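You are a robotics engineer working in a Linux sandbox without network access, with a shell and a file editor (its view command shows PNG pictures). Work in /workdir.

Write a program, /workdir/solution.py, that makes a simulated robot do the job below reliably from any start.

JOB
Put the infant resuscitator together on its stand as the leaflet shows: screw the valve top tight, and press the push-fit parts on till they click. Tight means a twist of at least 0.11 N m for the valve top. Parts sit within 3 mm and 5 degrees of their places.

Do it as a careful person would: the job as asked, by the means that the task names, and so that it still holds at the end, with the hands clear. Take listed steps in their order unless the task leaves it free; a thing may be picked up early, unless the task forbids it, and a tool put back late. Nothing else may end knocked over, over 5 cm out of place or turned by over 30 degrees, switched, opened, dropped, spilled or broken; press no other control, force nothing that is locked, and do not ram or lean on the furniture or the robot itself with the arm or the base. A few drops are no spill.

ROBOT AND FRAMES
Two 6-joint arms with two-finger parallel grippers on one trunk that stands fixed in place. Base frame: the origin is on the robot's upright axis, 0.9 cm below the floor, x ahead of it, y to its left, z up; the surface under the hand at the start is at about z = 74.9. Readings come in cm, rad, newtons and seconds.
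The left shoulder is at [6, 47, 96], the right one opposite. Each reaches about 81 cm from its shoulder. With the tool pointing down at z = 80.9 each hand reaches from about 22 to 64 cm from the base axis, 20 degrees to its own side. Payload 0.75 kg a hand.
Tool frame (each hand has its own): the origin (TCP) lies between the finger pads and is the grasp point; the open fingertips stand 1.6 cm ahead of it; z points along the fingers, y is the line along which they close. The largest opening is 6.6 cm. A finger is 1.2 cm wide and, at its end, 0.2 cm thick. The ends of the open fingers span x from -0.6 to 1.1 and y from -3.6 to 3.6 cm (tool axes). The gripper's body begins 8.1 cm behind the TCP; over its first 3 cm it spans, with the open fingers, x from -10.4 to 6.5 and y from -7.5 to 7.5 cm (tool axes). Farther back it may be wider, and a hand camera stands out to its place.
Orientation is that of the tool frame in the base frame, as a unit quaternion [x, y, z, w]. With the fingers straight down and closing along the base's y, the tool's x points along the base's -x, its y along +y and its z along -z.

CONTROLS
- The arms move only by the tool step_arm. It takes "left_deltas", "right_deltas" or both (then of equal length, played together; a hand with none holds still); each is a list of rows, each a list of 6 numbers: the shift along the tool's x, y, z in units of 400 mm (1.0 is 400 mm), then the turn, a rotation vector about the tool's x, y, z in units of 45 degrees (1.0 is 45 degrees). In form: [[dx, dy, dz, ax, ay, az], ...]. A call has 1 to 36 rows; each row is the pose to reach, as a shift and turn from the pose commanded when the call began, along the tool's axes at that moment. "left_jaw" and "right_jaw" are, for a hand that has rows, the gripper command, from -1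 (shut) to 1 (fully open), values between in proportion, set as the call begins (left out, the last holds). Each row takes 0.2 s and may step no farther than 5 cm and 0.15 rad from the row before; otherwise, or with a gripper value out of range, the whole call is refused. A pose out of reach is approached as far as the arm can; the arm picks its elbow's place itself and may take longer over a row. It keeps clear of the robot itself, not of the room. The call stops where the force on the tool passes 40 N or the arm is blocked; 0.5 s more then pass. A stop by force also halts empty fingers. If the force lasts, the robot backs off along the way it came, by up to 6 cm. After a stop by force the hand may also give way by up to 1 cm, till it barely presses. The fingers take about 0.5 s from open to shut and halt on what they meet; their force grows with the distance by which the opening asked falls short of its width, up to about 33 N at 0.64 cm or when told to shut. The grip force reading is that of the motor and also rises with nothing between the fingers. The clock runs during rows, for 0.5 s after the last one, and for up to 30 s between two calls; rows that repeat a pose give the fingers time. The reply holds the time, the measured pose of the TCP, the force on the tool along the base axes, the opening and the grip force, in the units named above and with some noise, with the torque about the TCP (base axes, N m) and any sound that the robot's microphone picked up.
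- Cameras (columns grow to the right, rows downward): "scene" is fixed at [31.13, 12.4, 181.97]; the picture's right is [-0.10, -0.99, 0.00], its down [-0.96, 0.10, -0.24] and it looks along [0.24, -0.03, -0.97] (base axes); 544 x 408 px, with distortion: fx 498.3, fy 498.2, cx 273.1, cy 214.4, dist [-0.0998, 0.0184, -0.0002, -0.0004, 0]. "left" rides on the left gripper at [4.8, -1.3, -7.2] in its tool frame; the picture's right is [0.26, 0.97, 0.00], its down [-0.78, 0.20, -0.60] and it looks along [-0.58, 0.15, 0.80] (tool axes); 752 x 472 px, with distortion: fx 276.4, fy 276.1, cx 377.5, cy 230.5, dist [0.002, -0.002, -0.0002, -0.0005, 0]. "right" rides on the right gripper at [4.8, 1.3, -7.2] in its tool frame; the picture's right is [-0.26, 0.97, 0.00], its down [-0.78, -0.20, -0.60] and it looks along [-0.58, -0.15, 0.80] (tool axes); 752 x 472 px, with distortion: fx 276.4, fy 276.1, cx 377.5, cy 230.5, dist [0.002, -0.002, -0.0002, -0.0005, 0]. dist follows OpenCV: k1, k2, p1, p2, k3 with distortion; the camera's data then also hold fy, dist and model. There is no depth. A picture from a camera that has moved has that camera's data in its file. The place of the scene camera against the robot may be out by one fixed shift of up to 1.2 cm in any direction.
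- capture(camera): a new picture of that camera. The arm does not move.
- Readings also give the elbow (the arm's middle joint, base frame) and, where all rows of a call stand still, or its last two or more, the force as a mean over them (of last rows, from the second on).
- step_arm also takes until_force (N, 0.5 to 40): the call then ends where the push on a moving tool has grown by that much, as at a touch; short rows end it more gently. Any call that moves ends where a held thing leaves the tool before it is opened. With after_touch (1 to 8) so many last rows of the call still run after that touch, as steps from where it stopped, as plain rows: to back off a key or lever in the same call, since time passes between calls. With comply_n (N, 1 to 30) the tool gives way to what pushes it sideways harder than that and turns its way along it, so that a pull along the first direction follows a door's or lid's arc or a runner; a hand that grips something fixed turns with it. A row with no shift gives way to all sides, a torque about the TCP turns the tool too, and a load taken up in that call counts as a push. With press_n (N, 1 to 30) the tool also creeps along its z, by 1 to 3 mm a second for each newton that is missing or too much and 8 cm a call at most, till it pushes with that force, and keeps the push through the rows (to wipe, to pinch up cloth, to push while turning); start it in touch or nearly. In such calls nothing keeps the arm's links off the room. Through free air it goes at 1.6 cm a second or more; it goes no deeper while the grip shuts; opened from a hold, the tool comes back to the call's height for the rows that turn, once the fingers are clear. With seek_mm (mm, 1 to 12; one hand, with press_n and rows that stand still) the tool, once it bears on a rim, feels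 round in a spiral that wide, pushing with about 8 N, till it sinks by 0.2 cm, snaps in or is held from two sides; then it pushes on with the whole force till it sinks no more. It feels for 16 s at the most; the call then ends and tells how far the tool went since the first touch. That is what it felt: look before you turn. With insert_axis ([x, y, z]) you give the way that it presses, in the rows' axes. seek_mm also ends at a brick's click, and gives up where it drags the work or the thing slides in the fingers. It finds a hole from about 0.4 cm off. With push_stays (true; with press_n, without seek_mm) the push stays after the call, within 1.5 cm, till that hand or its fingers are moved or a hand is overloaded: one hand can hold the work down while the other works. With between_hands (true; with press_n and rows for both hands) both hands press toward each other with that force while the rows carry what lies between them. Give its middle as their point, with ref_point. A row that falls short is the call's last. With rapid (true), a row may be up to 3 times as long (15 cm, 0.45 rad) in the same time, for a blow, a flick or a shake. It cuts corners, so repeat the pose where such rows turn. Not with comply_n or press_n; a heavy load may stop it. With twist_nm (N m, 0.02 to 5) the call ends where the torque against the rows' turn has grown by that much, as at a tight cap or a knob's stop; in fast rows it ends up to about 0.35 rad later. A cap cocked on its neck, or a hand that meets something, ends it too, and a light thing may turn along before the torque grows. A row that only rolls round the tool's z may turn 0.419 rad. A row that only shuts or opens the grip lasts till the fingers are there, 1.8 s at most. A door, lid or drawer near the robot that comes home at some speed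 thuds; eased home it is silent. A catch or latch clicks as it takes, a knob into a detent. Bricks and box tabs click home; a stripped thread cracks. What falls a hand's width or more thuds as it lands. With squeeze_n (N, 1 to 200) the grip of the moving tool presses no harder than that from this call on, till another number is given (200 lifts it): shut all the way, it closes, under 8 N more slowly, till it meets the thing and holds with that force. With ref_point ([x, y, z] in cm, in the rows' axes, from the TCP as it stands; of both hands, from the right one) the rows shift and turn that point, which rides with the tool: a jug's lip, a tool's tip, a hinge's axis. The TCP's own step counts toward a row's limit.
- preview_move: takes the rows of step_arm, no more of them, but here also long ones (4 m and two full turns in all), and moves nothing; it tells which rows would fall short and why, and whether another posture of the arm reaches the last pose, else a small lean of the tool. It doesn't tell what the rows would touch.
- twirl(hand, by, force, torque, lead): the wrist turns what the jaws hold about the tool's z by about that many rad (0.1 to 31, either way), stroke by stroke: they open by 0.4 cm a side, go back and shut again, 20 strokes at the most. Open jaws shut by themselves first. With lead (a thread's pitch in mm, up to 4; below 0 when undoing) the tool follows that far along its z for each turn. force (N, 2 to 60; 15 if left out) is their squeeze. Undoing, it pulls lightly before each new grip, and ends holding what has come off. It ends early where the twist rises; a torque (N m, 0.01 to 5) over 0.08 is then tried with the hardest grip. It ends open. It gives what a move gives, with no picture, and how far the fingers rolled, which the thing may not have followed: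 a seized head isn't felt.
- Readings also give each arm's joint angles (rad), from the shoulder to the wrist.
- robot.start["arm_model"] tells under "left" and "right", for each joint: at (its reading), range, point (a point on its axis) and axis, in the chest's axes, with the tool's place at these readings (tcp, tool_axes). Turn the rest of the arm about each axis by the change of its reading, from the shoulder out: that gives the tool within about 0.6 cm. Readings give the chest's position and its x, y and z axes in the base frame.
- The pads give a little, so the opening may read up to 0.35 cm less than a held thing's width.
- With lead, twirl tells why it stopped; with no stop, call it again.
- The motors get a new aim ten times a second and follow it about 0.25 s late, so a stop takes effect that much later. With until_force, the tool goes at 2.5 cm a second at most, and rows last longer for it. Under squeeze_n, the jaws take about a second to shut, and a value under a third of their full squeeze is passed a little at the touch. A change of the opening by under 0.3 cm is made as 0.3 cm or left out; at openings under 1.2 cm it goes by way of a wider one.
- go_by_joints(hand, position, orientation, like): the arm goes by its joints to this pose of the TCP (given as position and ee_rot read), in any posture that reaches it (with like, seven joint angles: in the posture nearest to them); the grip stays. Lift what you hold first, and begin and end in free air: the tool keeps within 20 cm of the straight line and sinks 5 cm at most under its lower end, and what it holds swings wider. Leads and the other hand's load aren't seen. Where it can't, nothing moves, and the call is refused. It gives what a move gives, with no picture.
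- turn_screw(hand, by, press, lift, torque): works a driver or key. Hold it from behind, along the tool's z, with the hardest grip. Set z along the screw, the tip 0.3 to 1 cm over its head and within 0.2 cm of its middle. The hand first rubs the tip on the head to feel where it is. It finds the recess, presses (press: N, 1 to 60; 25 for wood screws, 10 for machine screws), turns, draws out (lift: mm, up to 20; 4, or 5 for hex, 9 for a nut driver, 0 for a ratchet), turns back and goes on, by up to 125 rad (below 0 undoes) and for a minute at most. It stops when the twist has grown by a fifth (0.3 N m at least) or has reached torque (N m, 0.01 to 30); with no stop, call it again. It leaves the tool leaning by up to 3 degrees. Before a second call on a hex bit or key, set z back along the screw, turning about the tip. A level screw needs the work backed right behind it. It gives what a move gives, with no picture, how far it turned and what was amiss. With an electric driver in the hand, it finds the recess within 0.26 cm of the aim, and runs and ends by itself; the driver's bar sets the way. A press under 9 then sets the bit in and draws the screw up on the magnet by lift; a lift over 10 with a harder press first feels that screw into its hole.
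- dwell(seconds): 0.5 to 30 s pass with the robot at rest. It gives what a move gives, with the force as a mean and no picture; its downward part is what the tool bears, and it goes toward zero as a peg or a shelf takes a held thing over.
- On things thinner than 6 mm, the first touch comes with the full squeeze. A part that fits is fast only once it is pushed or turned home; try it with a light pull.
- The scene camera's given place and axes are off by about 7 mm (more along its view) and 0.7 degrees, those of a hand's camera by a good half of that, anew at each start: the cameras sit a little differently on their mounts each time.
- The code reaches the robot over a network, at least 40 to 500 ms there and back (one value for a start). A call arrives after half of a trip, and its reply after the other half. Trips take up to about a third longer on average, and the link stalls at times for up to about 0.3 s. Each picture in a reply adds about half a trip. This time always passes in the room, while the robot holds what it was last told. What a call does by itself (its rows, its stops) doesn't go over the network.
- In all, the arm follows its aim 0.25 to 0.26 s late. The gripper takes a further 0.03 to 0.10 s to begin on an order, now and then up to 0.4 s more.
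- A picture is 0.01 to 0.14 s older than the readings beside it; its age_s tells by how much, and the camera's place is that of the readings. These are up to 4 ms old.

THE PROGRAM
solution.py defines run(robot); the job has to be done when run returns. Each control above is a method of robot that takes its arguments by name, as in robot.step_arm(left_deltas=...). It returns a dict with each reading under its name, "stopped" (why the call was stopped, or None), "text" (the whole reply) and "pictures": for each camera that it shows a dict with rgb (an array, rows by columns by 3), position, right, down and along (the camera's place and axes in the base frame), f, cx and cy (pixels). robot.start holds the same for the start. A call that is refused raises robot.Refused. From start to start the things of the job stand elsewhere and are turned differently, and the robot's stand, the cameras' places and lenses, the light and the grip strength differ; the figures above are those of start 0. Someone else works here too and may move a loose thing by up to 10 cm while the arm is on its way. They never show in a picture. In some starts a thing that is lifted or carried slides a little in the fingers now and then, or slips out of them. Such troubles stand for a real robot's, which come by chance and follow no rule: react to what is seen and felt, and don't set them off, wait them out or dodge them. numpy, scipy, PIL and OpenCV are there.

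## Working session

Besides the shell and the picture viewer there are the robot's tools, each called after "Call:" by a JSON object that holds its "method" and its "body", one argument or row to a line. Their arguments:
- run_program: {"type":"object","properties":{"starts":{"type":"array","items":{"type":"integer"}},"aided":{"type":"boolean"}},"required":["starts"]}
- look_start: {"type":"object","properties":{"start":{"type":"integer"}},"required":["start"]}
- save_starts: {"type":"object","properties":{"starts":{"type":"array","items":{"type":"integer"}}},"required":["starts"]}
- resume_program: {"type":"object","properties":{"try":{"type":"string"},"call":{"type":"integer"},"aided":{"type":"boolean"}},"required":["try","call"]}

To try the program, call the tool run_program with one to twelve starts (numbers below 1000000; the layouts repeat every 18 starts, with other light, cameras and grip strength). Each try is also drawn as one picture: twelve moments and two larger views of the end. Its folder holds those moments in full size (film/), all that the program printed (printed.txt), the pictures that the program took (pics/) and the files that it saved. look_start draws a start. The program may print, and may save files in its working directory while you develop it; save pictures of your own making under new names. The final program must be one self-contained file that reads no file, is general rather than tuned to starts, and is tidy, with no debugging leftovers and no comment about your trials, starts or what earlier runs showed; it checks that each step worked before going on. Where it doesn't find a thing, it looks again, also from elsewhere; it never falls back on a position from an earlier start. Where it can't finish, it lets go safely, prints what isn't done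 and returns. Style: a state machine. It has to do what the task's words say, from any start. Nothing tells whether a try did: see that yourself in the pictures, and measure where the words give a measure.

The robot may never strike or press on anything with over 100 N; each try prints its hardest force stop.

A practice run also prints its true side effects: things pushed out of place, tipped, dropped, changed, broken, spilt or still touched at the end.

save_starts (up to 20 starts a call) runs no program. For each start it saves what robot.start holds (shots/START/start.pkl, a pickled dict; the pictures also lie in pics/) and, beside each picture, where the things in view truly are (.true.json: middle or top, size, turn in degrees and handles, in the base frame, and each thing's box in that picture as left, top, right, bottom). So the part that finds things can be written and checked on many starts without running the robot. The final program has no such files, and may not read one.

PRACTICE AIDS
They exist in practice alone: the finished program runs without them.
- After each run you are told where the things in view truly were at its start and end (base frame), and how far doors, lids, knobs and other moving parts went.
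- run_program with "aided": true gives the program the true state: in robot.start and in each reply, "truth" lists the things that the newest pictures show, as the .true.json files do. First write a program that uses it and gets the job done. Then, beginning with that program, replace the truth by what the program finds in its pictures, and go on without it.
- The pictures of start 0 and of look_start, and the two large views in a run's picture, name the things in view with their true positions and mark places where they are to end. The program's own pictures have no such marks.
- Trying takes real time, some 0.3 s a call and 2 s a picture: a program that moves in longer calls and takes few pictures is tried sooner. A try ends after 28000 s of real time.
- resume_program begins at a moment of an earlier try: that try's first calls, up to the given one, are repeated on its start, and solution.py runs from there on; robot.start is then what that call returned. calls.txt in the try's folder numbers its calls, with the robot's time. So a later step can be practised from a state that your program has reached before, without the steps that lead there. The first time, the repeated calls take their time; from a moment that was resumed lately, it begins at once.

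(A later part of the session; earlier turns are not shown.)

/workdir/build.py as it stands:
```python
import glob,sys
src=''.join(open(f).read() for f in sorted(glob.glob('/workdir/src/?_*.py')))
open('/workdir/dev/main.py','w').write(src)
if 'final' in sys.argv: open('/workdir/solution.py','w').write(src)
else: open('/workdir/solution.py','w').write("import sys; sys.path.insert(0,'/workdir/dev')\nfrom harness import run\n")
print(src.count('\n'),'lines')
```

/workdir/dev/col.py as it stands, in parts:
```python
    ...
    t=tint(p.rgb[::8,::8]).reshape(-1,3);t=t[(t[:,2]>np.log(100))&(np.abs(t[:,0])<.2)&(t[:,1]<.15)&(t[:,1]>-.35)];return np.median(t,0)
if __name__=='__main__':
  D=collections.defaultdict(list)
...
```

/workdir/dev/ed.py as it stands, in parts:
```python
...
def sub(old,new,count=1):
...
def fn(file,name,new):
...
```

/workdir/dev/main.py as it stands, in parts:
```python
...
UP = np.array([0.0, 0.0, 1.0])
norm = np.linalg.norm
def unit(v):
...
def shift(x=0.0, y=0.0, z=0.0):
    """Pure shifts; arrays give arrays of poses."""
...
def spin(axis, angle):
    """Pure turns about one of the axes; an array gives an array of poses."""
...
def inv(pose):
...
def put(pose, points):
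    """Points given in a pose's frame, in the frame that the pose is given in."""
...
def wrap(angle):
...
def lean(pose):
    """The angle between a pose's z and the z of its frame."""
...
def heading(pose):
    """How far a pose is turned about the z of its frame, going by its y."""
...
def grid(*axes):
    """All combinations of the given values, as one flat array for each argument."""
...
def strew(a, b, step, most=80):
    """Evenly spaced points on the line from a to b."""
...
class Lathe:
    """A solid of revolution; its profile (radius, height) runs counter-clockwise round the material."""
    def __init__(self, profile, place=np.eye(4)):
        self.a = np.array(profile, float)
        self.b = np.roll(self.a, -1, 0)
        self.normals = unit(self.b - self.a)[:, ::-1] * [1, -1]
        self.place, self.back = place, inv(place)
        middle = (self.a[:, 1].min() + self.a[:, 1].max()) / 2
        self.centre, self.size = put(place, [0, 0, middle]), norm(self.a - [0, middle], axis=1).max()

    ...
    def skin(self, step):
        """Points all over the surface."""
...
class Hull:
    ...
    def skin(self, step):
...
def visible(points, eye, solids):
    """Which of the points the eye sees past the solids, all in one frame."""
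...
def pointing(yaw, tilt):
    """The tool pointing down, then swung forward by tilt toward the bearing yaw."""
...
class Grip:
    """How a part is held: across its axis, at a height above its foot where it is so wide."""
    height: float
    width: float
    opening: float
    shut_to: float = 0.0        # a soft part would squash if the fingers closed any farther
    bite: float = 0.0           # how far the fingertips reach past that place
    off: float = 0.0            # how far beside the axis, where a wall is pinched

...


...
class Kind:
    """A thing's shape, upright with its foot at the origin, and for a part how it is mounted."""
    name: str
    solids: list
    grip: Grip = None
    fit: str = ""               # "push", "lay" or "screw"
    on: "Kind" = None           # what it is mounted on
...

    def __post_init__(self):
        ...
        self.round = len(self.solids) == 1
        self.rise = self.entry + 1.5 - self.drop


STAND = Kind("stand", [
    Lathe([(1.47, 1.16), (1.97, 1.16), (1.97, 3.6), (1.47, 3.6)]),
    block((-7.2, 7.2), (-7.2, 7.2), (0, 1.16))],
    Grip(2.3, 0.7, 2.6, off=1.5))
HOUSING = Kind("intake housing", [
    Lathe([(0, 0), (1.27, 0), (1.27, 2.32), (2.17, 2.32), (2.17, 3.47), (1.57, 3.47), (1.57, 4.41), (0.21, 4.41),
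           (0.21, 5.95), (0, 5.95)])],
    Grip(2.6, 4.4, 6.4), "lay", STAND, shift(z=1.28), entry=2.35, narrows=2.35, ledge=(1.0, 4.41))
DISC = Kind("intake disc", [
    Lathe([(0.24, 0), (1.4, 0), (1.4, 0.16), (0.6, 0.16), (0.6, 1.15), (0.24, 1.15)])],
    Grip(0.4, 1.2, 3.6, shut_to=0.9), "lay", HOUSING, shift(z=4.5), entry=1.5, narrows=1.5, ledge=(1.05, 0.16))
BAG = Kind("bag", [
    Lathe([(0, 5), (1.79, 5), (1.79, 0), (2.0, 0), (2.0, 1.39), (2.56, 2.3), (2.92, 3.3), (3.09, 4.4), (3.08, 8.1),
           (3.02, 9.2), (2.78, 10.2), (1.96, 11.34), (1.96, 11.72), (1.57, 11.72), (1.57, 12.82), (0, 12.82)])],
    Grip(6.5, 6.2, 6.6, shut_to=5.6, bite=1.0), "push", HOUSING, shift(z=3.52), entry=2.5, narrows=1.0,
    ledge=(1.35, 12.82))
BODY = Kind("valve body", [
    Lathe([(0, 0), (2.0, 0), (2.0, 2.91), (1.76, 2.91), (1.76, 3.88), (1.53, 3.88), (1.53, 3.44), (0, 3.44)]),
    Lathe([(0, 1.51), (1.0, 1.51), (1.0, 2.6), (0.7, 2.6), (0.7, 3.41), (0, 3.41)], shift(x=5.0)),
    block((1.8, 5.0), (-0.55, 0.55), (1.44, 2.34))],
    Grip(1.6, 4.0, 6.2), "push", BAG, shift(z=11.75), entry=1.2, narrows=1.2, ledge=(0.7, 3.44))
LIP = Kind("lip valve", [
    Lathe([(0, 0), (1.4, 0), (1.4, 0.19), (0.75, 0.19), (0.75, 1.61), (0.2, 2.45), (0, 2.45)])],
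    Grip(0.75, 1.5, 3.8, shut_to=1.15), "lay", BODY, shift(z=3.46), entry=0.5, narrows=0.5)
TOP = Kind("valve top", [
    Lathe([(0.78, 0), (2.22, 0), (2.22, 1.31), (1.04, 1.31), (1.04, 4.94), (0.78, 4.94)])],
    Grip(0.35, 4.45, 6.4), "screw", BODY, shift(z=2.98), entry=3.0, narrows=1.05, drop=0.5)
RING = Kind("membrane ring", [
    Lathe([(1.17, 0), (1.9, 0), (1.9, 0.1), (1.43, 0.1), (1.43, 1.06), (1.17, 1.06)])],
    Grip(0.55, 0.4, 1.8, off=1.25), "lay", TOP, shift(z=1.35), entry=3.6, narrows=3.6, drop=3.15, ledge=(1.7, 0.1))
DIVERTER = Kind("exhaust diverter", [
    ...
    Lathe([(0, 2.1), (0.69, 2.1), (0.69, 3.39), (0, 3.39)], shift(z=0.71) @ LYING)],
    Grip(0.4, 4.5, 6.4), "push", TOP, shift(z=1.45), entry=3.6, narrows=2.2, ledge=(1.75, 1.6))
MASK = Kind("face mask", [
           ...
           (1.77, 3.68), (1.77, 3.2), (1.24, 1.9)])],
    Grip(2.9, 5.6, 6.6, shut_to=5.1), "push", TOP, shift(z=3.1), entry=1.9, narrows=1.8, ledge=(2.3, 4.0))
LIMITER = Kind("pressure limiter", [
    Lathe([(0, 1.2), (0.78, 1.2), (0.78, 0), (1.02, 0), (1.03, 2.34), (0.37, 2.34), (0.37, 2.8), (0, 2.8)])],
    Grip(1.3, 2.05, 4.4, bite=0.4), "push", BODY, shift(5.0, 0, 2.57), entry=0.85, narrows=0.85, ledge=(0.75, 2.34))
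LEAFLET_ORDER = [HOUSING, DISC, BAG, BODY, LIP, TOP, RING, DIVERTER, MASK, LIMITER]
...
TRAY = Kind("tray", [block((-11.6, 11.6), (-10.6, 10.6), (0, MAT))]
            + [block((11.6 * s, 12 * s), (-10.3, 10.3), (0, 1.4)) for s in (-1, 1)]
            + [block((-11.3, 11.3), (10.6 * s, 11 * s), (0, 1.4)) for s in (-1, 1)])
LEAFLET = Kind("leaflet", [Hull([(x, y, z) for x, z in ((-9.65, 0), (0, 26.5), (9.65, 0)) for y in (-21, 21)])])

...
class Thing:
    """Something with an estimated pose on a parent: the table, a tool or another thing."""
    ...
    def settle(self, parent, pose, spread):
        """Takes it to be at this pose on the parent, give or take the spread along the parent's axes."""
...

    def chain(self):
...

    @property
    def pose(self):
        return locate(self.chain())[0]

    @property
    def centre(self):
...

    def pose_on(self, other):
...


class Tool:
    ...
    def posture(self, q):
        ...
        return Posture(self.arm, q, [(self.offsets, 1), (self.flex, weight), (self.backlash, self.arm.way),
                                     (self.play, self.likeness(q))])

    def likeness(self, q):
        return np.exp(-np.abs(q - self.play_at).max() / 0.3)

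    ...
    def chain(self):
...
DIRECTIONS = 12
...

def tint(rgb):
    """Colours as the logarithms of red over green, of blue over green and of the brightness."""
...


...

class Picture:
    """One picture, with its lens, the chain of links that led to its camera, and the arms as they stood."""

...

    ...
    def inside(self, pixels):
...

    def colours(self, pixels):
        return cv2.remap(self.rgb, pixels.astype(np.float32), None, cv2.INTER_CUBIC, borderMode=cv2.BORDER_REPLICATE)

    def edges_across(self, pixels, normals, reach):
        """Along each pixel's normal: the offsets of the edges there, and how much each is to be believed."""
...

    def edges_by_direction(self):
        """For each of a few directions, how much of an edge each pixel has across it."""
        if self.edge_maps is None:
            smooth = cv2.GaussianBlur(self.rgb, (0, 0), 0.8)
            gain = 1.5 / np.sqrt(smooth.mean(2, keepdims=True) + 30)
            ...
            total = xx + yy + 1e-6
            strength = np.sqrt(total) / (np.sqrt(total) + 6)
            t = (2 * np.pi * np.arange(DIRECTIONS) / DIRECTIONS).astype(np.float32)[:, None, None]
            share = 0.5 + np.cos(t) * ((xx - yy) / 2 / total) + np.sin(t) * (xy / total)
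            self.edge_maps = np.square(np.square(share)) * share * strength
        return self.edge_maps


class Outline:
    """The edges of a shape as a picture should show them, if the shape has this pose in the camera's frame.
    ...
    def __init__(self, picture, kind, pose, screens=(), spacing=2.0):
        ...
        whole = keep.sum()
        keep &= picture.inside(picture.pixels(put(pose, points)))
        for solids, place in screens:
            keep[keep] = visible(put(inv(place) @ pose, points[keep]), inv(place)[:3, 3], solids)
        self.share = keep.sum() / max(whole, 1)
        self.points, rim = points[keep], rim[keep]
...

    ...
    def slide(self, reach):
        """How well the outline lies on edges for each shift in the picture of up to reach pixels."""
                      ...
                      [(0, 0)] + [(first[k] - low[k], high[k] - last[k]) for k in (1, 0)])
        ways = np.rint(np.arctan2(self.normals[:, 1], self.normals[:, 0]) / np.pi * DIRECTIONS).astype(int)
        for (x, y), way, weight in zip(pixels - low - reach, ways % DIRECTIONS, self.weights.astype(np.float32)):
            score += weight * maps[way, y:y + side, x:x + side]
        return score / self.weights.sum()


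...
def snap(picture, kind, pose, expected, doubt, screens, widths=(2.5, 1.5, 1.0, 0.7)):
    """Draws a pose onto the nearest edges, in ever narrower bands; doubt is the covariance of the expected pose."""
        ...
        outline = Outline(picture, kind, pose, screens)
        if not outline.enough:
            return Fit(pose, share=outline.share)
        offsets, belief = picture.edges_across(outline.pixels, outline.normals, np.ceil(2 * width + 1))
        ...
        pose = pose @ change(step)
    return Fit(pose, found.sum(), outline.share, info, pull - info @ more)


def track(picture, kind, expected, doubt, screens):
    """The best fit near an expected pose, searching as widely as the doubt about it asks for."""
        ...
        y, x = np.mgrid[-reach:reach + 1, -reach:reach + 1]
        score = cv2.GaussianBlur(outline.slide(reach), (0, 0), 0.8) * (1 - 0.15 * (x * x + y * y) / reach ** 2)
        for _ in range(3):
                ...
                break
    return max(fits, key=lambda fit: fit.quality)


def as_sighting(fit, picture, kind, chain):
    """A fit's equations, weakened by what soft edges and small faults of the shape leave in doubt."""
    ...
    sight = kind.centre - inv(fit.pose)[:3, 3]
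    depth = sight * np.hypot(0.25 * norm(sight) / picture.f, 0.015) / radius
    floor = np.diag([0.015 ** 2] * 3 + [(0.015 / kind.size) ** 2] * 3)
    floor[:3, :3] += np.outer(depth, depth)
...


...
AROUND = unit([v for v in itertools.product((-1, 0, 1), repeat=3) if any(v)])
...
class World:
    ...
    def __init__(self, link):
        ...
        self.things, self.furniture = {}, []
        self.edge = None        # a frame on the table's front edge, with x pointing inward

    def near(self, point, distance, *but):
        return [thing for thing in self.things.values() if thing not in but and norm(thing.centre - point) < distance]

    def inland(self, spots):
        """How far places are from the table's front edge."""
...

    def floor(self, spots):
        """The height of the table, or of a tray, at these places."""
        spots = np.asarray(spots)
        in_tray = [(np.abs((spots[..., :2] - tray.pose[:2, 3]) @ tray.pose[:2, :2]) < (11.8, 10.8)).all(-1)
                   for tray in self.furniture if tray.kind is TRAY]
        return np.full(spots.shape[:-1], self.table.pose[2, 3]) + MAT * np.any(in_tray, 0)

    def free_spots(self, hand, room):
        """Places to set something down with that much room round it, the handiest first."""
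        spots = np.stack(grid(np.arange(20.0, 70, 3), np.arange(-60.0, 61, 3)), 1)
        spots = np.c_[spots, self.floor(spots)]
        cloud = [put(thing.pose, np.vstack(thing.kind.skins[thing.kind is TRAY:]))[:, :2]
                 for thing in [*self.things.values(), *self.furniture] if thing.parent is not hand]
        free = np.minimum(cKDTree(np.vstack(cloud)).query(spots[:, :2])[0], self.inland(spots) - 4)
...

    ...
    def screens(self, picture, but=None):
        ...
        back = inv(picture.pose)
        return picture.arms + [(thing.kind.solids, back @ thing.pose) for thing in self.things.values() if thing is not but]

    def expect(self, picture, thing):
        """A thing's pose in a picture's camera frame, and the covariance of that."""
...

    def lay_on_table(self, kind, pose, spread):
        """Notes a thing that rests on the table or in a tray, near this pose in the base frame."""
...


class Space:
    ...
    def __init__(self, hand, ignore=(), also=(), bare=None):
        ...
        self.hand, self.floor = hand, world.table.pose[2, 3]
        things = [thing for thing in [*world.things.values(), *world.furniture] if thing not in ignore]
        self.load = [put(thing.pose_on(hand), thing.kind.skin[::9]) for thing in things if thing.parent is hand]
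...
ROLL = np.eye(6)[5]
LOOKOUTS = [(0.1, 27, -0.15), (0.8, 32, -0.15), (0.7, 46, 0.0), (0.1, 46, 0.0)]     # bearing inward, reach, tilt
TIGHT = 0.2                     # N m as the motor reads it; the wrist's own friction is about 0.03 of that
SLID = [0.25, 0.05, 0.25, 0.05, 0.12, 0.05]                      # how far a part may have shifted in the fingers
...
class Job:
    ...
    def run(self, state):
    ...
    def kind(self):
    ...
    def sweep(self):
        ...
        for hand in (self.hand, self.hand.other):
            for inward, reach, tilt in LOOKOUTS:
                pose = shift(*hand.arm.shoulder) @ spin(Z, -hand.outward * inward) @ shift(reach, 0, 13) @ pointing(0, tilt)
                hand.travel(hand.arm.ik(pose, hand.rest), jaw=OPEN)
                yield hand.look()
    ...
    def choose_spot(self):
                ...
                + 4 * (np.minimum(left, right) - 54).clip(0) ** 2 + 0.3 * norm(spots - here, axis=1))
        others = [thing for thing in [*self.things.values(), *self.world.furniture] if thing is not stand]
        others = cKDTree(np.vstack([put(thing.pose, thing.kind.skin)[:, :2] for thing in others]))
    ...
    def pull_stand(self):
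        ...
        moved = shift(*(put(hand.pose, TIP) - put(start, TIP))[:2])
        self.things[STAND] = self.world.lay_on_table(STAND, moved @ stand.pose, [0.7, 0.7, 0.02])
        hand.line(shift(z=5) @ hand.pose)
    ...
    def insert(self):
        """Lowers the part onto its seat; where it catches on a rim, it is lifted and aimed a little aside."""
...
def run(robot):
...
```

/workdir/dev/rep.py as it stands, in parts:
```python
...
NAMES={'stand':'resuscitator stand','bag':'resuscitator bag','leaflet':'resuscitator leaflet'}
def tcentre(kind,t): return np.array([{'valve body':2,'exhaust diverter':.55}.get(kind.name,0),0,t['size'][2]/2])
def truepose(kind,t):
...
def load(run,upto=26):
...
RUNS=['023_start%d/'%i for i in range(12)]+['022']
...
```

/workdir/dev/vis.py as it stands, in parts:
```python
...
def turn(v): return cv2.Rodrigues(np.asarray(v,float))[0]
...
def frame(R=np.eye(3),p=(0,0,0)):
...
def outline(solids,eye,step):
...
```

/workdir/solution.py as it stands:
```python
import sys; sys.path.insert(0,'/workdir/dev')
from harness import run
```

View /workdir/view/a.png

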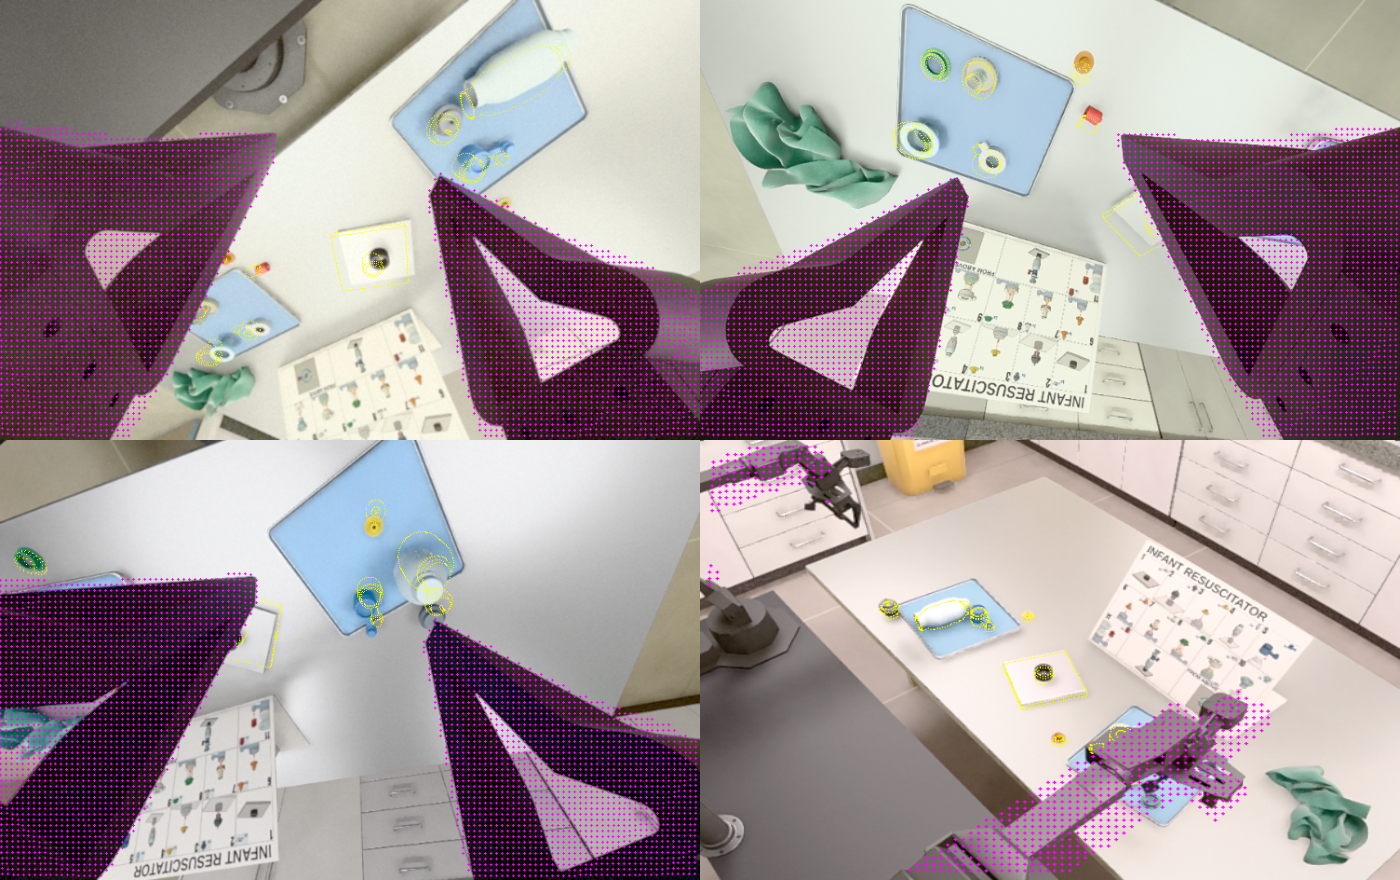

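```bash
free -m; cat /sys/fs/cgroup/memory.max 2>/dev/null; cd /workdir/dev && python - <<'E'
from ed import *
# lookouts
sub('''LOOKOUTS = [(0.1, 27, -0.15), (0.8, 32, -0.15), (0.7, 46, 0.0), (0.1, 46, 0.0)]     # bearing inward, reach, tilt
''','''# Where a hand surveys the table from: how far ahead and outward, and its turn inward and tilt.
LOOKOUTS = [(25, 30, 0, -0.15), (36, 18, 0.5, 0.1), (42, 28, 0, 0.05), (48, 34, 0, 0.25), (36, 42, -0.15, 0)]
''')
sub('''            for inward, reach, tilt in LOOKOUTS:
                pose = shift(*hand.arm.shoulder) @ spin(Z, -hand.outward * inward) @ shift(reach, 0, 13) @ pointing(0, tilt)
''','''            for x, y, turn, tilt in LOOKOUTS:
                pose = shift(x, hand.outward * y, 109) @ pointing(-hand.outward * turn, tilt)
''')
# squash
sub("self.place, self.back = place, inv(place)","self.place, self.back = place, np.linalg.inv(place)")
sub('''    shut_to: float = 0.0        # a soft part would squash if the fingers closed any farther
''','''    soft: bool = False          # whether the fingers squash it to an oval
    shut_to: float = 0.0        # it would be too oval to go on if they closed any farther
''')
sub("Grip(0.4, 1.2, 3.6, shut_to=0.9)","Grip(0.4, 1.18, 3.6, soft=True)")
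sub("Grip(6.5, 6.2, 6.6, shut_to=5.6, bite=1.0)","Grip(6.5, 6.02, 6.6, soft=True, bite=1.0)")
sub("Grip(0.75, 1.5, 3.8, shut_to=1.15)","Grip(0.75, 1.47, 3.8, soft=True)")
sub("Grip(2.9, 5.6, 6.6, shut_to=5.1)","Grip(2.9, 5.45, 6.6, soft=True, shut_to=5.0)")
sub('''    solids: list
    grip''','''    solids: list
    colour: list = None         # the ranges that its tint lies in
    grip''')
sub('''        self.rise = self.entry + 1.5 - self.drop
''','''        self.rise = self.entry + 1.5 - self.drop
        self.rough = 0.3 if self.size > 12 else 0.015        # how far the shape may be off

    def squashed(self, across, width):
        squash = np.eye(4)
        squash[:3, :3] -= np.clip(1 - width / self.grip.width, 0, 0.6) * np.outer(across, across)
        return Kind(self.name, [Lathe(self.solids[0].a, squash)], self.colour)

    @functools.cached_property
    def rests(self):
        """For each face that it can lie on, the foot first: its poses on the ground, turned all round."""
        planes, downs = ConvexHull(self.skin - self.skin.mean(0)).equations, [-UP]
        for *down, depth in planes[(-planes[:, 3]).argsort()] if self.fit else []:
            stable = (planes @ np.r_[-depth * np.array(down), 1]).max() < 1e-3
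            down = np.array([np.hypot(*down[:2]), 0, down[2]] if self.round else down)
            if stable and (downs @ down).max() < 0.95:
                downs.append(down)
        rests = []
        for x, y, z in downs:
            pose = spin(Y, np.arccos(np.clip(-z, -1, 1))) @ spin(Z, -np.arctan2(y, x)) @ shift(*-self.centre)
            turns = 1 if self.round and abs(z) > 0.999 else int(np.clip(8 * self.size, 24, 73))
            rests.append(spin(Z, np.arange(turns) * 2 * np.pi / turns) @ shift(z=-put(pose, self.skin)[:, 2].min()) @ pose)
        return rests
''')
for old,c in [
 ("    Grip(2.3, 0.7","(-0.25, 0.25), (-0.3, 0.3), (-9, -0.5)"),
 ("    Grip(2.6, 4.4","(-0.25, 0.03), (-0.02, 0.2), (-1.7, -0.15)"),
 ("    Grip(0.4, 1.18","(0, 0.28), (-9, -0.32), (-1.5, 9)"),
 ("    Grip(6.5, 6.02","(-0.25, -0.06), (-0.02, 0.16), (-0.9, 9)"),
 ("    Grip(1.6, 4.0","(-9, -0.27), (0.22, 9), (-1.3, 0.05)"),
 ("    Grip(0.75, 1.47","(0.28, 0.9), (-9, -0.15), (-1.4, 9)"),
 ("    Grip(0.35, 4.45","(-0.12, 0.15), (-0.35, 0.05), (-0.9, 0.1)"),
 ("    Grip(0.55, 0.4","(-9, -0.3), (-9, 0.05), (-1.5, -0.05)"),
 ("    Grip(0.4, 4.5","(-0.15, 0.05), (-0.08, 0.14), (-0.4, 9)"),
 ("    Grip(2.9, 5.45","(-0.42, -0.15), (0.02, 0.22), (-1.1, 9)"),
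 ("    Grip(1.3, 2.05","(0.25, 9), (-0.25, 9), (-1.3, 9)")]:
    sub(old,"    [%s],\n"%c+old)
sub("(0, 1.4)) for s in (-1, 1)])\nLEAFLET","(0, 1.4)) for s in (-1, 1)],\n            [(-0.55, -0.18), (0.13, 0.35), (-0.6, 9)])\nLEAFLET")
sub('''class Picture:
''','''def likeness(tints, ranges):
    """1 for tints within the ranges, and ever less for those outside."""
    return np.exp(-np.square((tints - np.clip(tints, *np.transpose(ranges))) / [0.12, 0.12, 0.4]).sum(-1))


class Picture:
''')
sub('''    def colours(self, pixels):''','''    def shows(self, points, screens):
        """Which of the points, given in the camera's frame, are in the picture and not behind a screen."""
        keep = self.inside(self.pixels(points))
        for solids, place in screens:
            keep[keep] = visible(put(inv(place), points[keep]), inv(place)[:3, 3], solids)
        return keep

    def colours(self, pixels):''')
sub('''    def edges_across(self''','''    def has_colour(self, kind, pose, screens):
        """How well the picture has a thing's colour where it would show."""
        points = kind.skins[0][::len(kind.skins[0]) // 300 + 1]
        points = put(pose, points[visible(points, inv(pose)[:3, 3], kind.solids)])
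        pixels = self.pixels(points[self.shows(points, screens)])
        if len(pixels) < 3:
            return 0.0
        return likeness(np.median(tint(self.colours(pixels[None])[0]), 0) - self.white, kind.colour)

    def edges_across(self''')
sub('''        keep &= picture.inside(picture.pixels(put(pose, points)))
        for solids, place in screens:
            keep[keep] = visible(put(inv(place) @ pose, points[keep]), inv(place)[:3, 3], solids)
''','''        keep[keep] = picture.shows(put(pose, points[keep]), screens)
''')
sub('''    return Fit(pose, found.sum(), outline.share, info, pull - info @ more)''','''    colour = picture.has_colour(kind, pose, screens) if kind.colour else 1.0
    return Fit(pose, colour * found.sum(), outline.share, info, pull - info @ more)''')
sub('''    floor = np.diag([0.015 ** 2] * 3 + [(0.015 / kind.size) ** 2] * 3)''','''    floor = np.diag([kind.rough ** 2] * 3 + [(kind.rough / kind.size) ** 2] * 3)''')
sub("picture.f, 0.015) / radius","picture.f, kind.rough) / radius")
fn('f','measure','''
    def measure(self, picture, thing, least=0.0):
        """Fits a thing to a picture; if it is there, with so much of it in view, the estimate takes that in."""
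        shape = thing.kind
        if thing.parent in self.hands and shape.grip.soft:
            arm = thing.parent.arm
            shape = shape.squashed(thing.pose_on(thing.parent)[1, :3], arm.gap + 0.003 * arm.grip_force)
        fit = track(picture, shape, *self.expect(picture, thing), self.screens(picture, thing), least)
        if fit.seen:
            self.estimate.add(as_sighting(fit, picture, shape, thing.chain()))
        return fit
''')
sub('''def track(picture, kind, expected, doubt, screens):''','''def track(picture, kind, expected, doubt, screens, least=0.0):''')
sub('''    if not outline.enough:
        return Fit(expected, share=outline.share)''','''    if not outline.enough or outline.share < least:
        return Fit(expected, share=outline.share)''')
sub('''    return max(fits, key=lambda fit: fit.quality)
''','''    return max((fit for fit in fits if fit.share > 0.6 * outline.share), key=lambda fit: fit.quality,
               default=Fit(expected, share=outline.share))
''')
sub("    def likeness(self, q):","    def nearness(self, q):");sub("self.likeness(","self.nearness(",0)
fn('f','lay_on_table','''
    def note(self, kind, pose, spread):
        """Notes that a thing rests on the table or in a tray, about so near this pose in the base frame."""
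        upright = abs(pose[2, 2]) > 0.99
        spread = [spread, spread, 0.03 if upright else 0.1, 0.002, 0.002, FIXED if kind.round and upright else 0.15]
        pose = inv(self.table.pose) @ pose
        if not kind.grip:
            self.furniture.append(Thing(self.estimate, kind, self.table, pose, spread))
            return self.furniture[-1]
        if kind in self.things:
            self.things[kind].settle(self.table, pose, spread)
        else:
            self.things[kind] = Thing(self.estimate, kind, self.table, pose, spread)
        return self.things[kind]

    def forget(self, thing):
        del self.estimate.current[thing]
        self.things.pop(thing.kind, None)
        self.furniture = [other for other in self.furniture if other is not thing]
''')
sub("        self.things[STAND] = self.world.lay_on_table(STAND, moved @ stand.pose, [0.7, 0.7, 0.02])","        self.world.note(STAND, moved @ stand.pose, 1.0)")
fn('f','floor','''
    def floor(self, spots):
        """The height of the table, a tray or the stand's plate at these places."""
        height = np.zeros(np.shape(spots)[:-1])
        for thing in [*self.furniture, *self.things.values()]:
            if thing.kind in (TRAY, STAND):
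                *half, top = thing.kind.solids[thing.kind is STAND].corners.max(0)
                on_it = (np.abs((spots[..., :2] - thing.pose[:2, 3]) @ thing.pose[:2, :2]) < half).all(-1)
                height = np.where(on_it, top, height)
        return self.table.pose[2, 3] + height
''')
E
cat > ../src/g_search.py <<'E'


# ---------------------------------------------------------------------------------------------
# Searching the table
# ---------------------------------------------------------------------------------------------

CELL = 0.5
GROUND = np.stack(np.meshgrid(np.arange(15, 90, CELL), np.arange(-75, 75, CELL), indexing="ij"), -1)


def sample(layer, pixels):
    return cv2.remap(layer, pixels.astype(np.float32), None, cv2.INTER_LINEAR)


def blurred(layer, width):
    return cv2.GaussianBlur(layer, (0, 0), width)


class Search:
    """Looks for things anywhere on the table, in several pictures at once."""

    def __init__(self, world, pictures):
        self.world, self.pictures = world, pictures

    def screens(self, picture):
        back = inv(picture.pose)
        return self.world.screens(picture) + [(thing.kind.solids, back @ thing.pose)
                                              for thing in self.world.furniture if thing.kind is LEAFLET]

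    def overhead(self, layer_of):
        """A map of the table: the mean of what layer_of makes of each picture, where that shows the table."""
        points = np.dstack([GROUND, np.full(GROUND.shape[:2], self.world.table.pose[2, 3] + 1.3)])
        total, count = 0.0, 0.01
        for picture in self.pictures:
            ahead = put(inv(picture.pose), points)
            shown = picture.shows(ahead[::2, ::2].reshape(-1, 3), self.screens(picture) if layer_of is self.roundness
                                  else picture.arms)
            total, count = total + shown * layer_of(picture, ahead), count + shown
        return total / count
E
echo
```

```text
               total        used        free      shared  buff/cache   available
Mem:            3984         338        3210          13         662        3646
Swap:              0           0           0
```

```bash
cd /workdir/dev && python - <<'E'
from ed import *
sub('''            strength = np.sqrt(total) / (np.sqrt(total) + 6)
            t = (2 * np.pi * np.arange(DIRECTIONS) / DIRECTIONS).astype(np.float32)[:, None, None]
            share = 0.5 + np.cos(t) * ((xx - yy) / 2 / total) + np.sin(t) * (xy / total)
            self.edge_maps = np.square(np.square(share)) * share * strength
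''','''            strength = 255 * np.sqrt(total) / (np.sqrt(total) + 6)
            shares = (0.5 + (np.cos(t) * (xx - yy) / 2 + np.sin(t) * xy) / total
                      for t in np.linspace(0, 2 * np.pi, DIRECTIONS, endpoint=False, dtype=np.float32))
            self.edge_maps = np.array([(cv2.pow(share, 5) * strength).astype(np.uint8) for share in shares])
''')
sub('how much of an edge each pixel has across it."""','how much of an edge each pixel has across it, from 0 to 255."""')
sub("        return score / self.weights.sum()","        return score / (255 * float(self.weights.sum()))")
sub('''        ways = np.rint(np.arctan2(self.normals[:, 1], self.normals[:, 0]) / np.pi * DIRECTIONS).astype(int)
        for (x, y), way, weight in zip(pixels - low - reach, ways % DIRECTIONS, self.weights.astype(np.float32)):''',
'''        for (x, y), way, weight in zip(pixels - low - reach, direction(self.normals), self.weights.astype(np.float32)):''')
sub('''def tint(rgb):''','''def direction(normals):
    return np.rint(np.arctan2(normals[..., 1], normals[..., 0]) / np.pi * DIRECTIONS).astype(int) % DIRECTIONS


def blurred(layer, width):
    return cv2.GaussianBlur(layer, (0, 0), width)


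def sample(layer, pixels):
    return cv2.remap(layer, pixels.astype(np.float32), None, cv2.INTER_LINEAR)


def tint(rgb):''')
sub("cv2.GaussianBlur(self.rgb, (0, 0), 0.8)","blurred(self.rgb, 0.8)")
sub("cv2.GaussianBlur(outline.slide(reach), (0, 0), 0.8)","blurred(outline.slide(reach), 0.8)")
sub('''        return picture.arms + [(thing.kind.solids, back @ thing.pose) for thing in self.things.values() if thing is not but]''',
'''        return picture.arms + [(thing.kind.solids, back @ thing.pose) for thing in self.everything
                               if thing is not but and thing.kind is not TRAY]''')
sub("[*self.furniture, *self.things.values()]","self.everything")
sub("[*self.things.values(), *self.furniture]","self.everything")
sub("[*world.things.values(), *world.furniture]","world.everything")
sub("[*self.things.values(), *self.world.furniture]","self.world.everything")
sub('''    def near(self, point''','''    @property
    def everything(self):
        return [*self.things.values(), *self.furniture]

    def near(self, point''')
E
cat > ../src/g_search.py <<'E'


# ---------------------------------------------------------------------------------------------
# Searching the table
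# ---------------------------------------------------------------------------------------------

CELL = 0.5
GROUND = np.stack(np.meshgrid(np.arange(15, 90, CELL), np.arange(-75, 75, CELL), 0, indexing="ij"), -1)[:, :, 0]


def peak(layer):
    return np.unravel_index(layer.argmax(), layer.shape)


class Search:
    """Looks for things anywhere on the table, in several pictures at once, and notes them in the world."""

    def __init__(self, world, pictures):
        self.world, self.pictures = world, pictures

    def overhead(self, layer_of):
        """A map of the table: the mean of what layer_of makes of each picture, where nothing is in the way."""
        total, count = 0.0, 0.01
        for picture in self.pictures:
            points = put(inv(picture.pose) @ self.world.table.pose, GROUND + 1.2 * UP)
            shown = picture.shows(points[::2, ::2], self.world.screens(picture)).astype(np.float32)
            scale = picture.f / np.maximum(points[..., 2], 5)
            weight = cv2.erode(cv2.resize(shown, None, fx=2, fy=2), None) * scale
            total, count = total + weight * layer_of(picture, picture.pixels(points), scale), count + weight
        return total / count

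    def support(self, lines, poses, slack):
        """For each pose, how well the pictures show edges within about slack pixels of these lines on it."""
        points = np.vstack([strew(a, b, 3.5) for a, b in lines])
        farther = np.vstack([strew(a, b, 3.5) + 0.1 * unit(b - a) for a, b in lines])
        total, count = np.zeros(len(poses)), np.full(len(poses), 1.0 * len(points))
        for picture in self.pictures:
            maps = np.array([blurred(layer, slack) for layer in picture.edges_by_direction()])
            free = cv2.erode(blurred(picture.rgb.max(2), 4), np.ones((9, 9))) > 60
            for some in np.array_split(np.arange(len(poses)), len(poses) // 2000 + 1):
                seen = inv(picture.pose) @ poses[some]
                at, on = (picture.pixels(p @ seen[:, :3, :3].swapaxes(1, 2) + seen[:, None, :3, 3]) for p in (points, farther))
                x, y = np.moveaxis(np.rint(at.clip(0, picture.size - 1)).astype(int), -1, 0)
                shown = picture.inside(at) & free[y, x]
                total[some] += (maps[direction((on - at)[..., ::-1] * [1, -1]), y, x] * shown).sum(1) / 255
                count[some] += shown.sum(1)
        return total / count

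    def place_lines(self, lines, xs, ys):
        """The pose on the table, roughly facing the robot, at which these lines are best borne out."""
        x, y, yaw = grid(xs, ys, np.arange(-0.7, 0.71, 0.05))
        poses = self.world.table.pose @ shift(x, y) @ spin(Z, yaw)
        x, y, yaw = grid(np.arange(-2, 2.1, 0.4), np.arange(-2, 2.1, 0.5), np.arange(-0.05, 0.051, 0.01))
        poses = poses[self.support(lines, poses, 4).argmax()] @ shift(x, y) @ spin(Z, yaw)
        return poses[self.support(lines, poses, 1.5).argmax()]

    def find_edge(self):
        self.world.edge = self.place_lines(np.array([[(0, -60, 0), (0, 60, 0)]]), np.arange(12, 46), 0)

    def find_leaflet(self):
        front = LEAFLET.solids[0].corners[[[0, 1], [1, 3], [3, 2], [2, 0]]]
        self.world.note(LEAFLET, self.place_lines(front, np.arange(56, 101, 2), np.arange(-60, 61, 2)), 1.0)

    def find_trays(self):
        blue = self.overhead(lambda picture, pixels, _: likeness(tint(picture.colours(pixels)) - picture.white, TRAY.colour))
        x, y = np.mgrid[-36:37, -36:37] * CELL
        turns = spin(Z, np.arange(0, np.pi, 0.05))
        for _ in range(3):
            mats = [(np.abs(np.dstack([x, y]) @ turn[:2, :2]) < TRAY.solids[0].corners.max(0)[:2]).all(2) for turn in turns]
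            scores = np.array([cv2.filter2D(blue.astype(np.float32), -1, mat / mat.sum()) for mat in mats])
            k, i, j = peak(scores)
            dbg('tray', scores.max())
            if scores.max() < 0.45:
                break
            self.confirm(self.world.note(TRAY, self.world.table.pose @ shift(*GROUND[i, j]) @ turns[k], 1.0))
            blue[norm(GROUND - GROUND[i, j], axis=2) < 16] = 0

    def spots(self):
        """The places where something has edges in all directions, and the tints round each."""
        def roundness(picture, pixels, scale):
            return scale * np.min([blurred(sample(blurred(layer, 1.5), pixels).astype(np.float32), 3)
                                   for layer in picture.edges_by_direction()], 0) / 255

        heights = self.overhead(roundness)
        peaks = (heights >= cv2.dilate(heights, np.ones((9, 9)))) & (heights > 0.02) & (self.world.inland(GROUND) > -1)
        return GROUND[peaks][(-heights[peaks]).argsort()[:45]]

    def views(self, point):
        """The few pictures that show a place best, with their screens."""
        found = []
        for picture in sorted(self.pictures, key=lambda picture: norm(picture.pose[:3, 3] - point) / picture.f):
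            screens = self.world.screens(picture)
            if len(found) < 3 and picture.shows(put(inv(picture.pose), point + 1.5 * (AROUND + UP)), screens).mean() > 0.8:
                found.append((picture, screens))
        return found

    def scan(self, kind, rests, spot, views):
        """The pose near a place that best fits the edges in all views, and a rough measure of that."""
        reach = min(kind.size, 5) + 0.5
        offsets = np.stack(np.meshgrid(*[np.arange(-reach, reach, 0.15)] * 2, 0), -1)[:, :, 0]
        best = 0.0, None
        for pose in shift(*spot) @ rests:
            scores = 0.0
            for picture, _ in views:
                pixels = picture.pixels(put(inv(picture.pose), put(pose, kind.centre) + offsets))
                pixels -= picture.pixels(put(inv(picture.pose) @ pose, kind.centre))
                span = int(min(np.abs(pixels).max() + 2, 70))
                slid = Outline(picture, kind, inv(picture.pose) @ pose, spacing=max(span / 8, 2)).slide(span)
                scores += sample(blurred(cv2.dilate(slid, None), 1.0), pixels + span) / len(views)
            if scores.max() >= best[0]:
                best = scores.max(), shift(*offsets[peak(scores)]) @ pose
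        return best

    def judge(self, kind, pose, views):
        """How well a thing at about this pose fits the views, in shape and colour."""
        doubt = np.diag([0.2] * 3 + [0.04] * 3) ** 2
        fits = [snap(picture, kind, *[inv(picture.pose) @ pose] * 2, doubt, screens) for picture, screens in views]
        return sum(fit.quality * fit.share for fit in fits) / (sum(fit.share for fit in fits) + 0.1)

    def confirm(self, thing):
        for picture in sorted(self.pictures, key=lambda picture: norm(picture.pose[:3, 3] - thing.centre) / picture.f):
            self.world.measure(picture, thing, least=0.7)

    def find(self, kinds):
        """Notes those of the kinds that are found; the surest come first, and upright poses are tried first."""
        kinds, spots, guesses = list(kinds), [], []
        for spot in self.spots():
            spot = spot + self.world.floor(spot) * UP
            views = self.views(spot)
            if views:
                picture = views[0][0]
                patch = spot + np.stack(np.meshgrid(*[np.arange(-2.5, 2.6, 0.25)] * 2, 1), -1)[:, :, 0]
                spots.append((spot, views, tint(picture.colours(picture.pixels(put(inv(picture.pose), patch)))) - picture.white))
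        for faces, sure in ((slice(1), 0.62), (slice(1, None), 0.45)):
            for kind, (spot, views, tints) in itertools.product(kinds, spots):
                if kind.rests[faces] and (likeness(tints, kind.colour) > 0.9).mean() > 0.04 and not self.taken(spot):
                    for _, pose in sorted((self.scan(kind, rests, spot, views) for rests in kind.rests[faces]), key=lambda s: -s[0])[:3]:
                        guesses.append((self.judge(kind, pose, views), kind, pose))
            for quality, kind, pose in sorted(guesses, key=lambda guess: -guess[0]):
                dbg('guess', kind.name, quality, put(pose, kind.centre), np.degrees(lean(pose)), kind in kinds, self.taken(put(pose, kind.centre)))
                if quality > sure and kind in kinds and not self.taken(put(pose, kind.centre)):
                    self.confirm(self.world.note(kind, pose, 0.3))
                    kinds.remove(kind)

    def taken(self, spot):
        return any(norm((put(thing.pose, thing.kind.skins[0]) - spot)[:, :2], axis=1).min() < 1.0
                   for thing in self.world.things.values())
E
cd .. && python - <<'E'
import sys;sys.path.insert(0,'dev')
from ed import *
sub("self.edge = None        # a","self.edge = np.eye(4)   # a")
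E
python build.py && cd dev && cat > st.py <<'E'
from rep import *
V=[]
main.dbg=lambda *a:V.append(a)
def survey(w,P):
    t=[time.process_time()];tick=lambda:t.append(time.process_time())
    Search(w,P[:1]).find([STAND]);tick()
    s=Search(w,P[1:]);s.confirm(w.things[STAND]);s=Search(w,P);s.find_trays();tick();s.find_edge();tick();s.find_leaflet();tick()
    if 'parts' in sys.argv: s.find(LEAFLET_ORDER);tick()
    return np.diff(t)
def report(run,w,T):
    out=[];off=w.things[STAND].pose[:3,3]-truepose(STAND,T[NAMES['stand']])[:3,3]
    for th in w.everything:
        k=th.kind;C=[t for n,t in T.items() if n==NAMES.get(k.name,k.name) or k is TRAY and 'tray' in n]
        if not C: continue
        t=min(C,key=lambda t:norm(th.centre-t['centre']));e=put(th.pose,tcentre(k,t))-t['centre']-off*(k is not STAND);m={STAND:4,TRAY:2,LEAFLET:2}.get(k,1)
        dy=np.degrees(wrap(m*(heading(th.pose)-heading(truepose(k,t))))/m) if not k.round or k is LEAFLET else 0
        dt=np.degrees(lean(th.pose))-t['tilt']
        if not k.fit or norm(e)>.8 or abs(dy)>10 or abs(dt)>10: out.append('%s %s %.0f %s'%(k.name[-5:],np.round(e,1),dy,'TILT%.0f'%dt if abs(dt)>10 else ''))
    ly=T[NAMES['leaflet']]['yaw']+90 if NAMES['leaflet'] in T else 0
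    print(run[4:],*out,'edge %.0f %.0f/%d'%(w.edge[0,3],np.degrees(heading(w.edge)),ly),*(['MISSING '+k.name for k in LEAFLET_ORDER if k not in w.things] if 'parts' in sys.argv else []))
if __name__=='__main__':
  if 'rests' in sys.argv:
    for k in [STAND]+LEAFLET_ORDER: print(k.name,[(len(r),round(np.degrees(lean(r[0])))) for r in k.rests])
  for i in eval(sys.argv[1]):
    job,P,T=load(RUNS[i]);w=job.world;V.clear()
    t=survey(w,P);report(RUNS[i],w,T)
    if 'v' in sys.argv:
        for a in V: 
            if a[0]!='guess' or a[2]>.35: print('   ',*[np.round(x,2) if isinstance(x,float) else x for x in a])
  print(t)
E
python st.py '[0]' rests v
```

```text
2064 lines
stand [(73, 0)]
intake housing [(1, 0), (25, 69), (25, 90), (25, 123), (1, 180)]
intake disc [(1, 0), (1, 180), (24, 129)]
bag [(1, 0), (53, 90), (1, 180)]
valve body [(48, 0), (48, 90), (48, 90), (48, 173), (48, 21), (48, 90)]
lip valve [(1, 0), (24, 115), (1, 180)]
valve top [(1, 0), (26, 108), (1, 180)]
membrane ring [(1, 0), (1, 180), (24, 116)]
exhaust diverter [(27, 0), (27, 180), (27, 90), (27, 90), (27, 90), (27, 90), (27, 90), (27, 90), (27, 90)]
face mask [(1, 0), (1, 180), (26, 68)]
pressure limiter [(1, 0), (24, 90), (24, 146), (1, 180)]
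start0/ stand [ 0.5 -0.9 -0.9] -1  tray [-0.5 -0.4  0. ] -0  tray [0.2 0.3 0. ] -0  aflet [ 0.3 -0.2 -0. ] 0  edge 30 2/0
    guess stand 0.63 [56.65 12.15 76.38] 0.0 True False
    guess stand 0.5 [ 24.   -14.5   76.38] 0.0 False False
    guess stand 0.45 [22.55 11.1  76.38] 0.0 False False
    guess stand 0.45 [22.65 10.65 76.38] 0.0 False False
    guess stand 0.42 [ 24.1  -23.45  76.38] 0.0 False False
    guess stand 0.41 [23.3  -1.   76.38] 0.0 False False
    guess stand 0.4 [ 24.35 -24.1   76.38] 0.0 False False
    guess stand 0.39 [23.05 -1.55 76.38] 0.0 False False
    guess stand 0.63 [56.65 12.15 76.38] 0.0 False False
    guess stand 0.5 [ 24.   -14.5   76.38] 0.0 False False
    guess stand 0.45 [22.55 11.1  76.38] 0.0 False False
    guess stand 0.45 [22.65 10.65 76.38] 0.0 False False
    guess stand 0.42 [ 24.1  -23.45  76.38] 0.0 False False
    guess stand 0.41 [23.3  -1.   76.38] 0.0 False False
    guess stand 0.4 [ 24.35 -24.1   76.38] 0.0 False False
    guess stand 0.39 [23.05 -1.55 76.38] 0.0 False False
    tray 0.8740689
    tray 0.8212299
    tray 0.061175153
[6.2  2.94 0.7  2.19]
```

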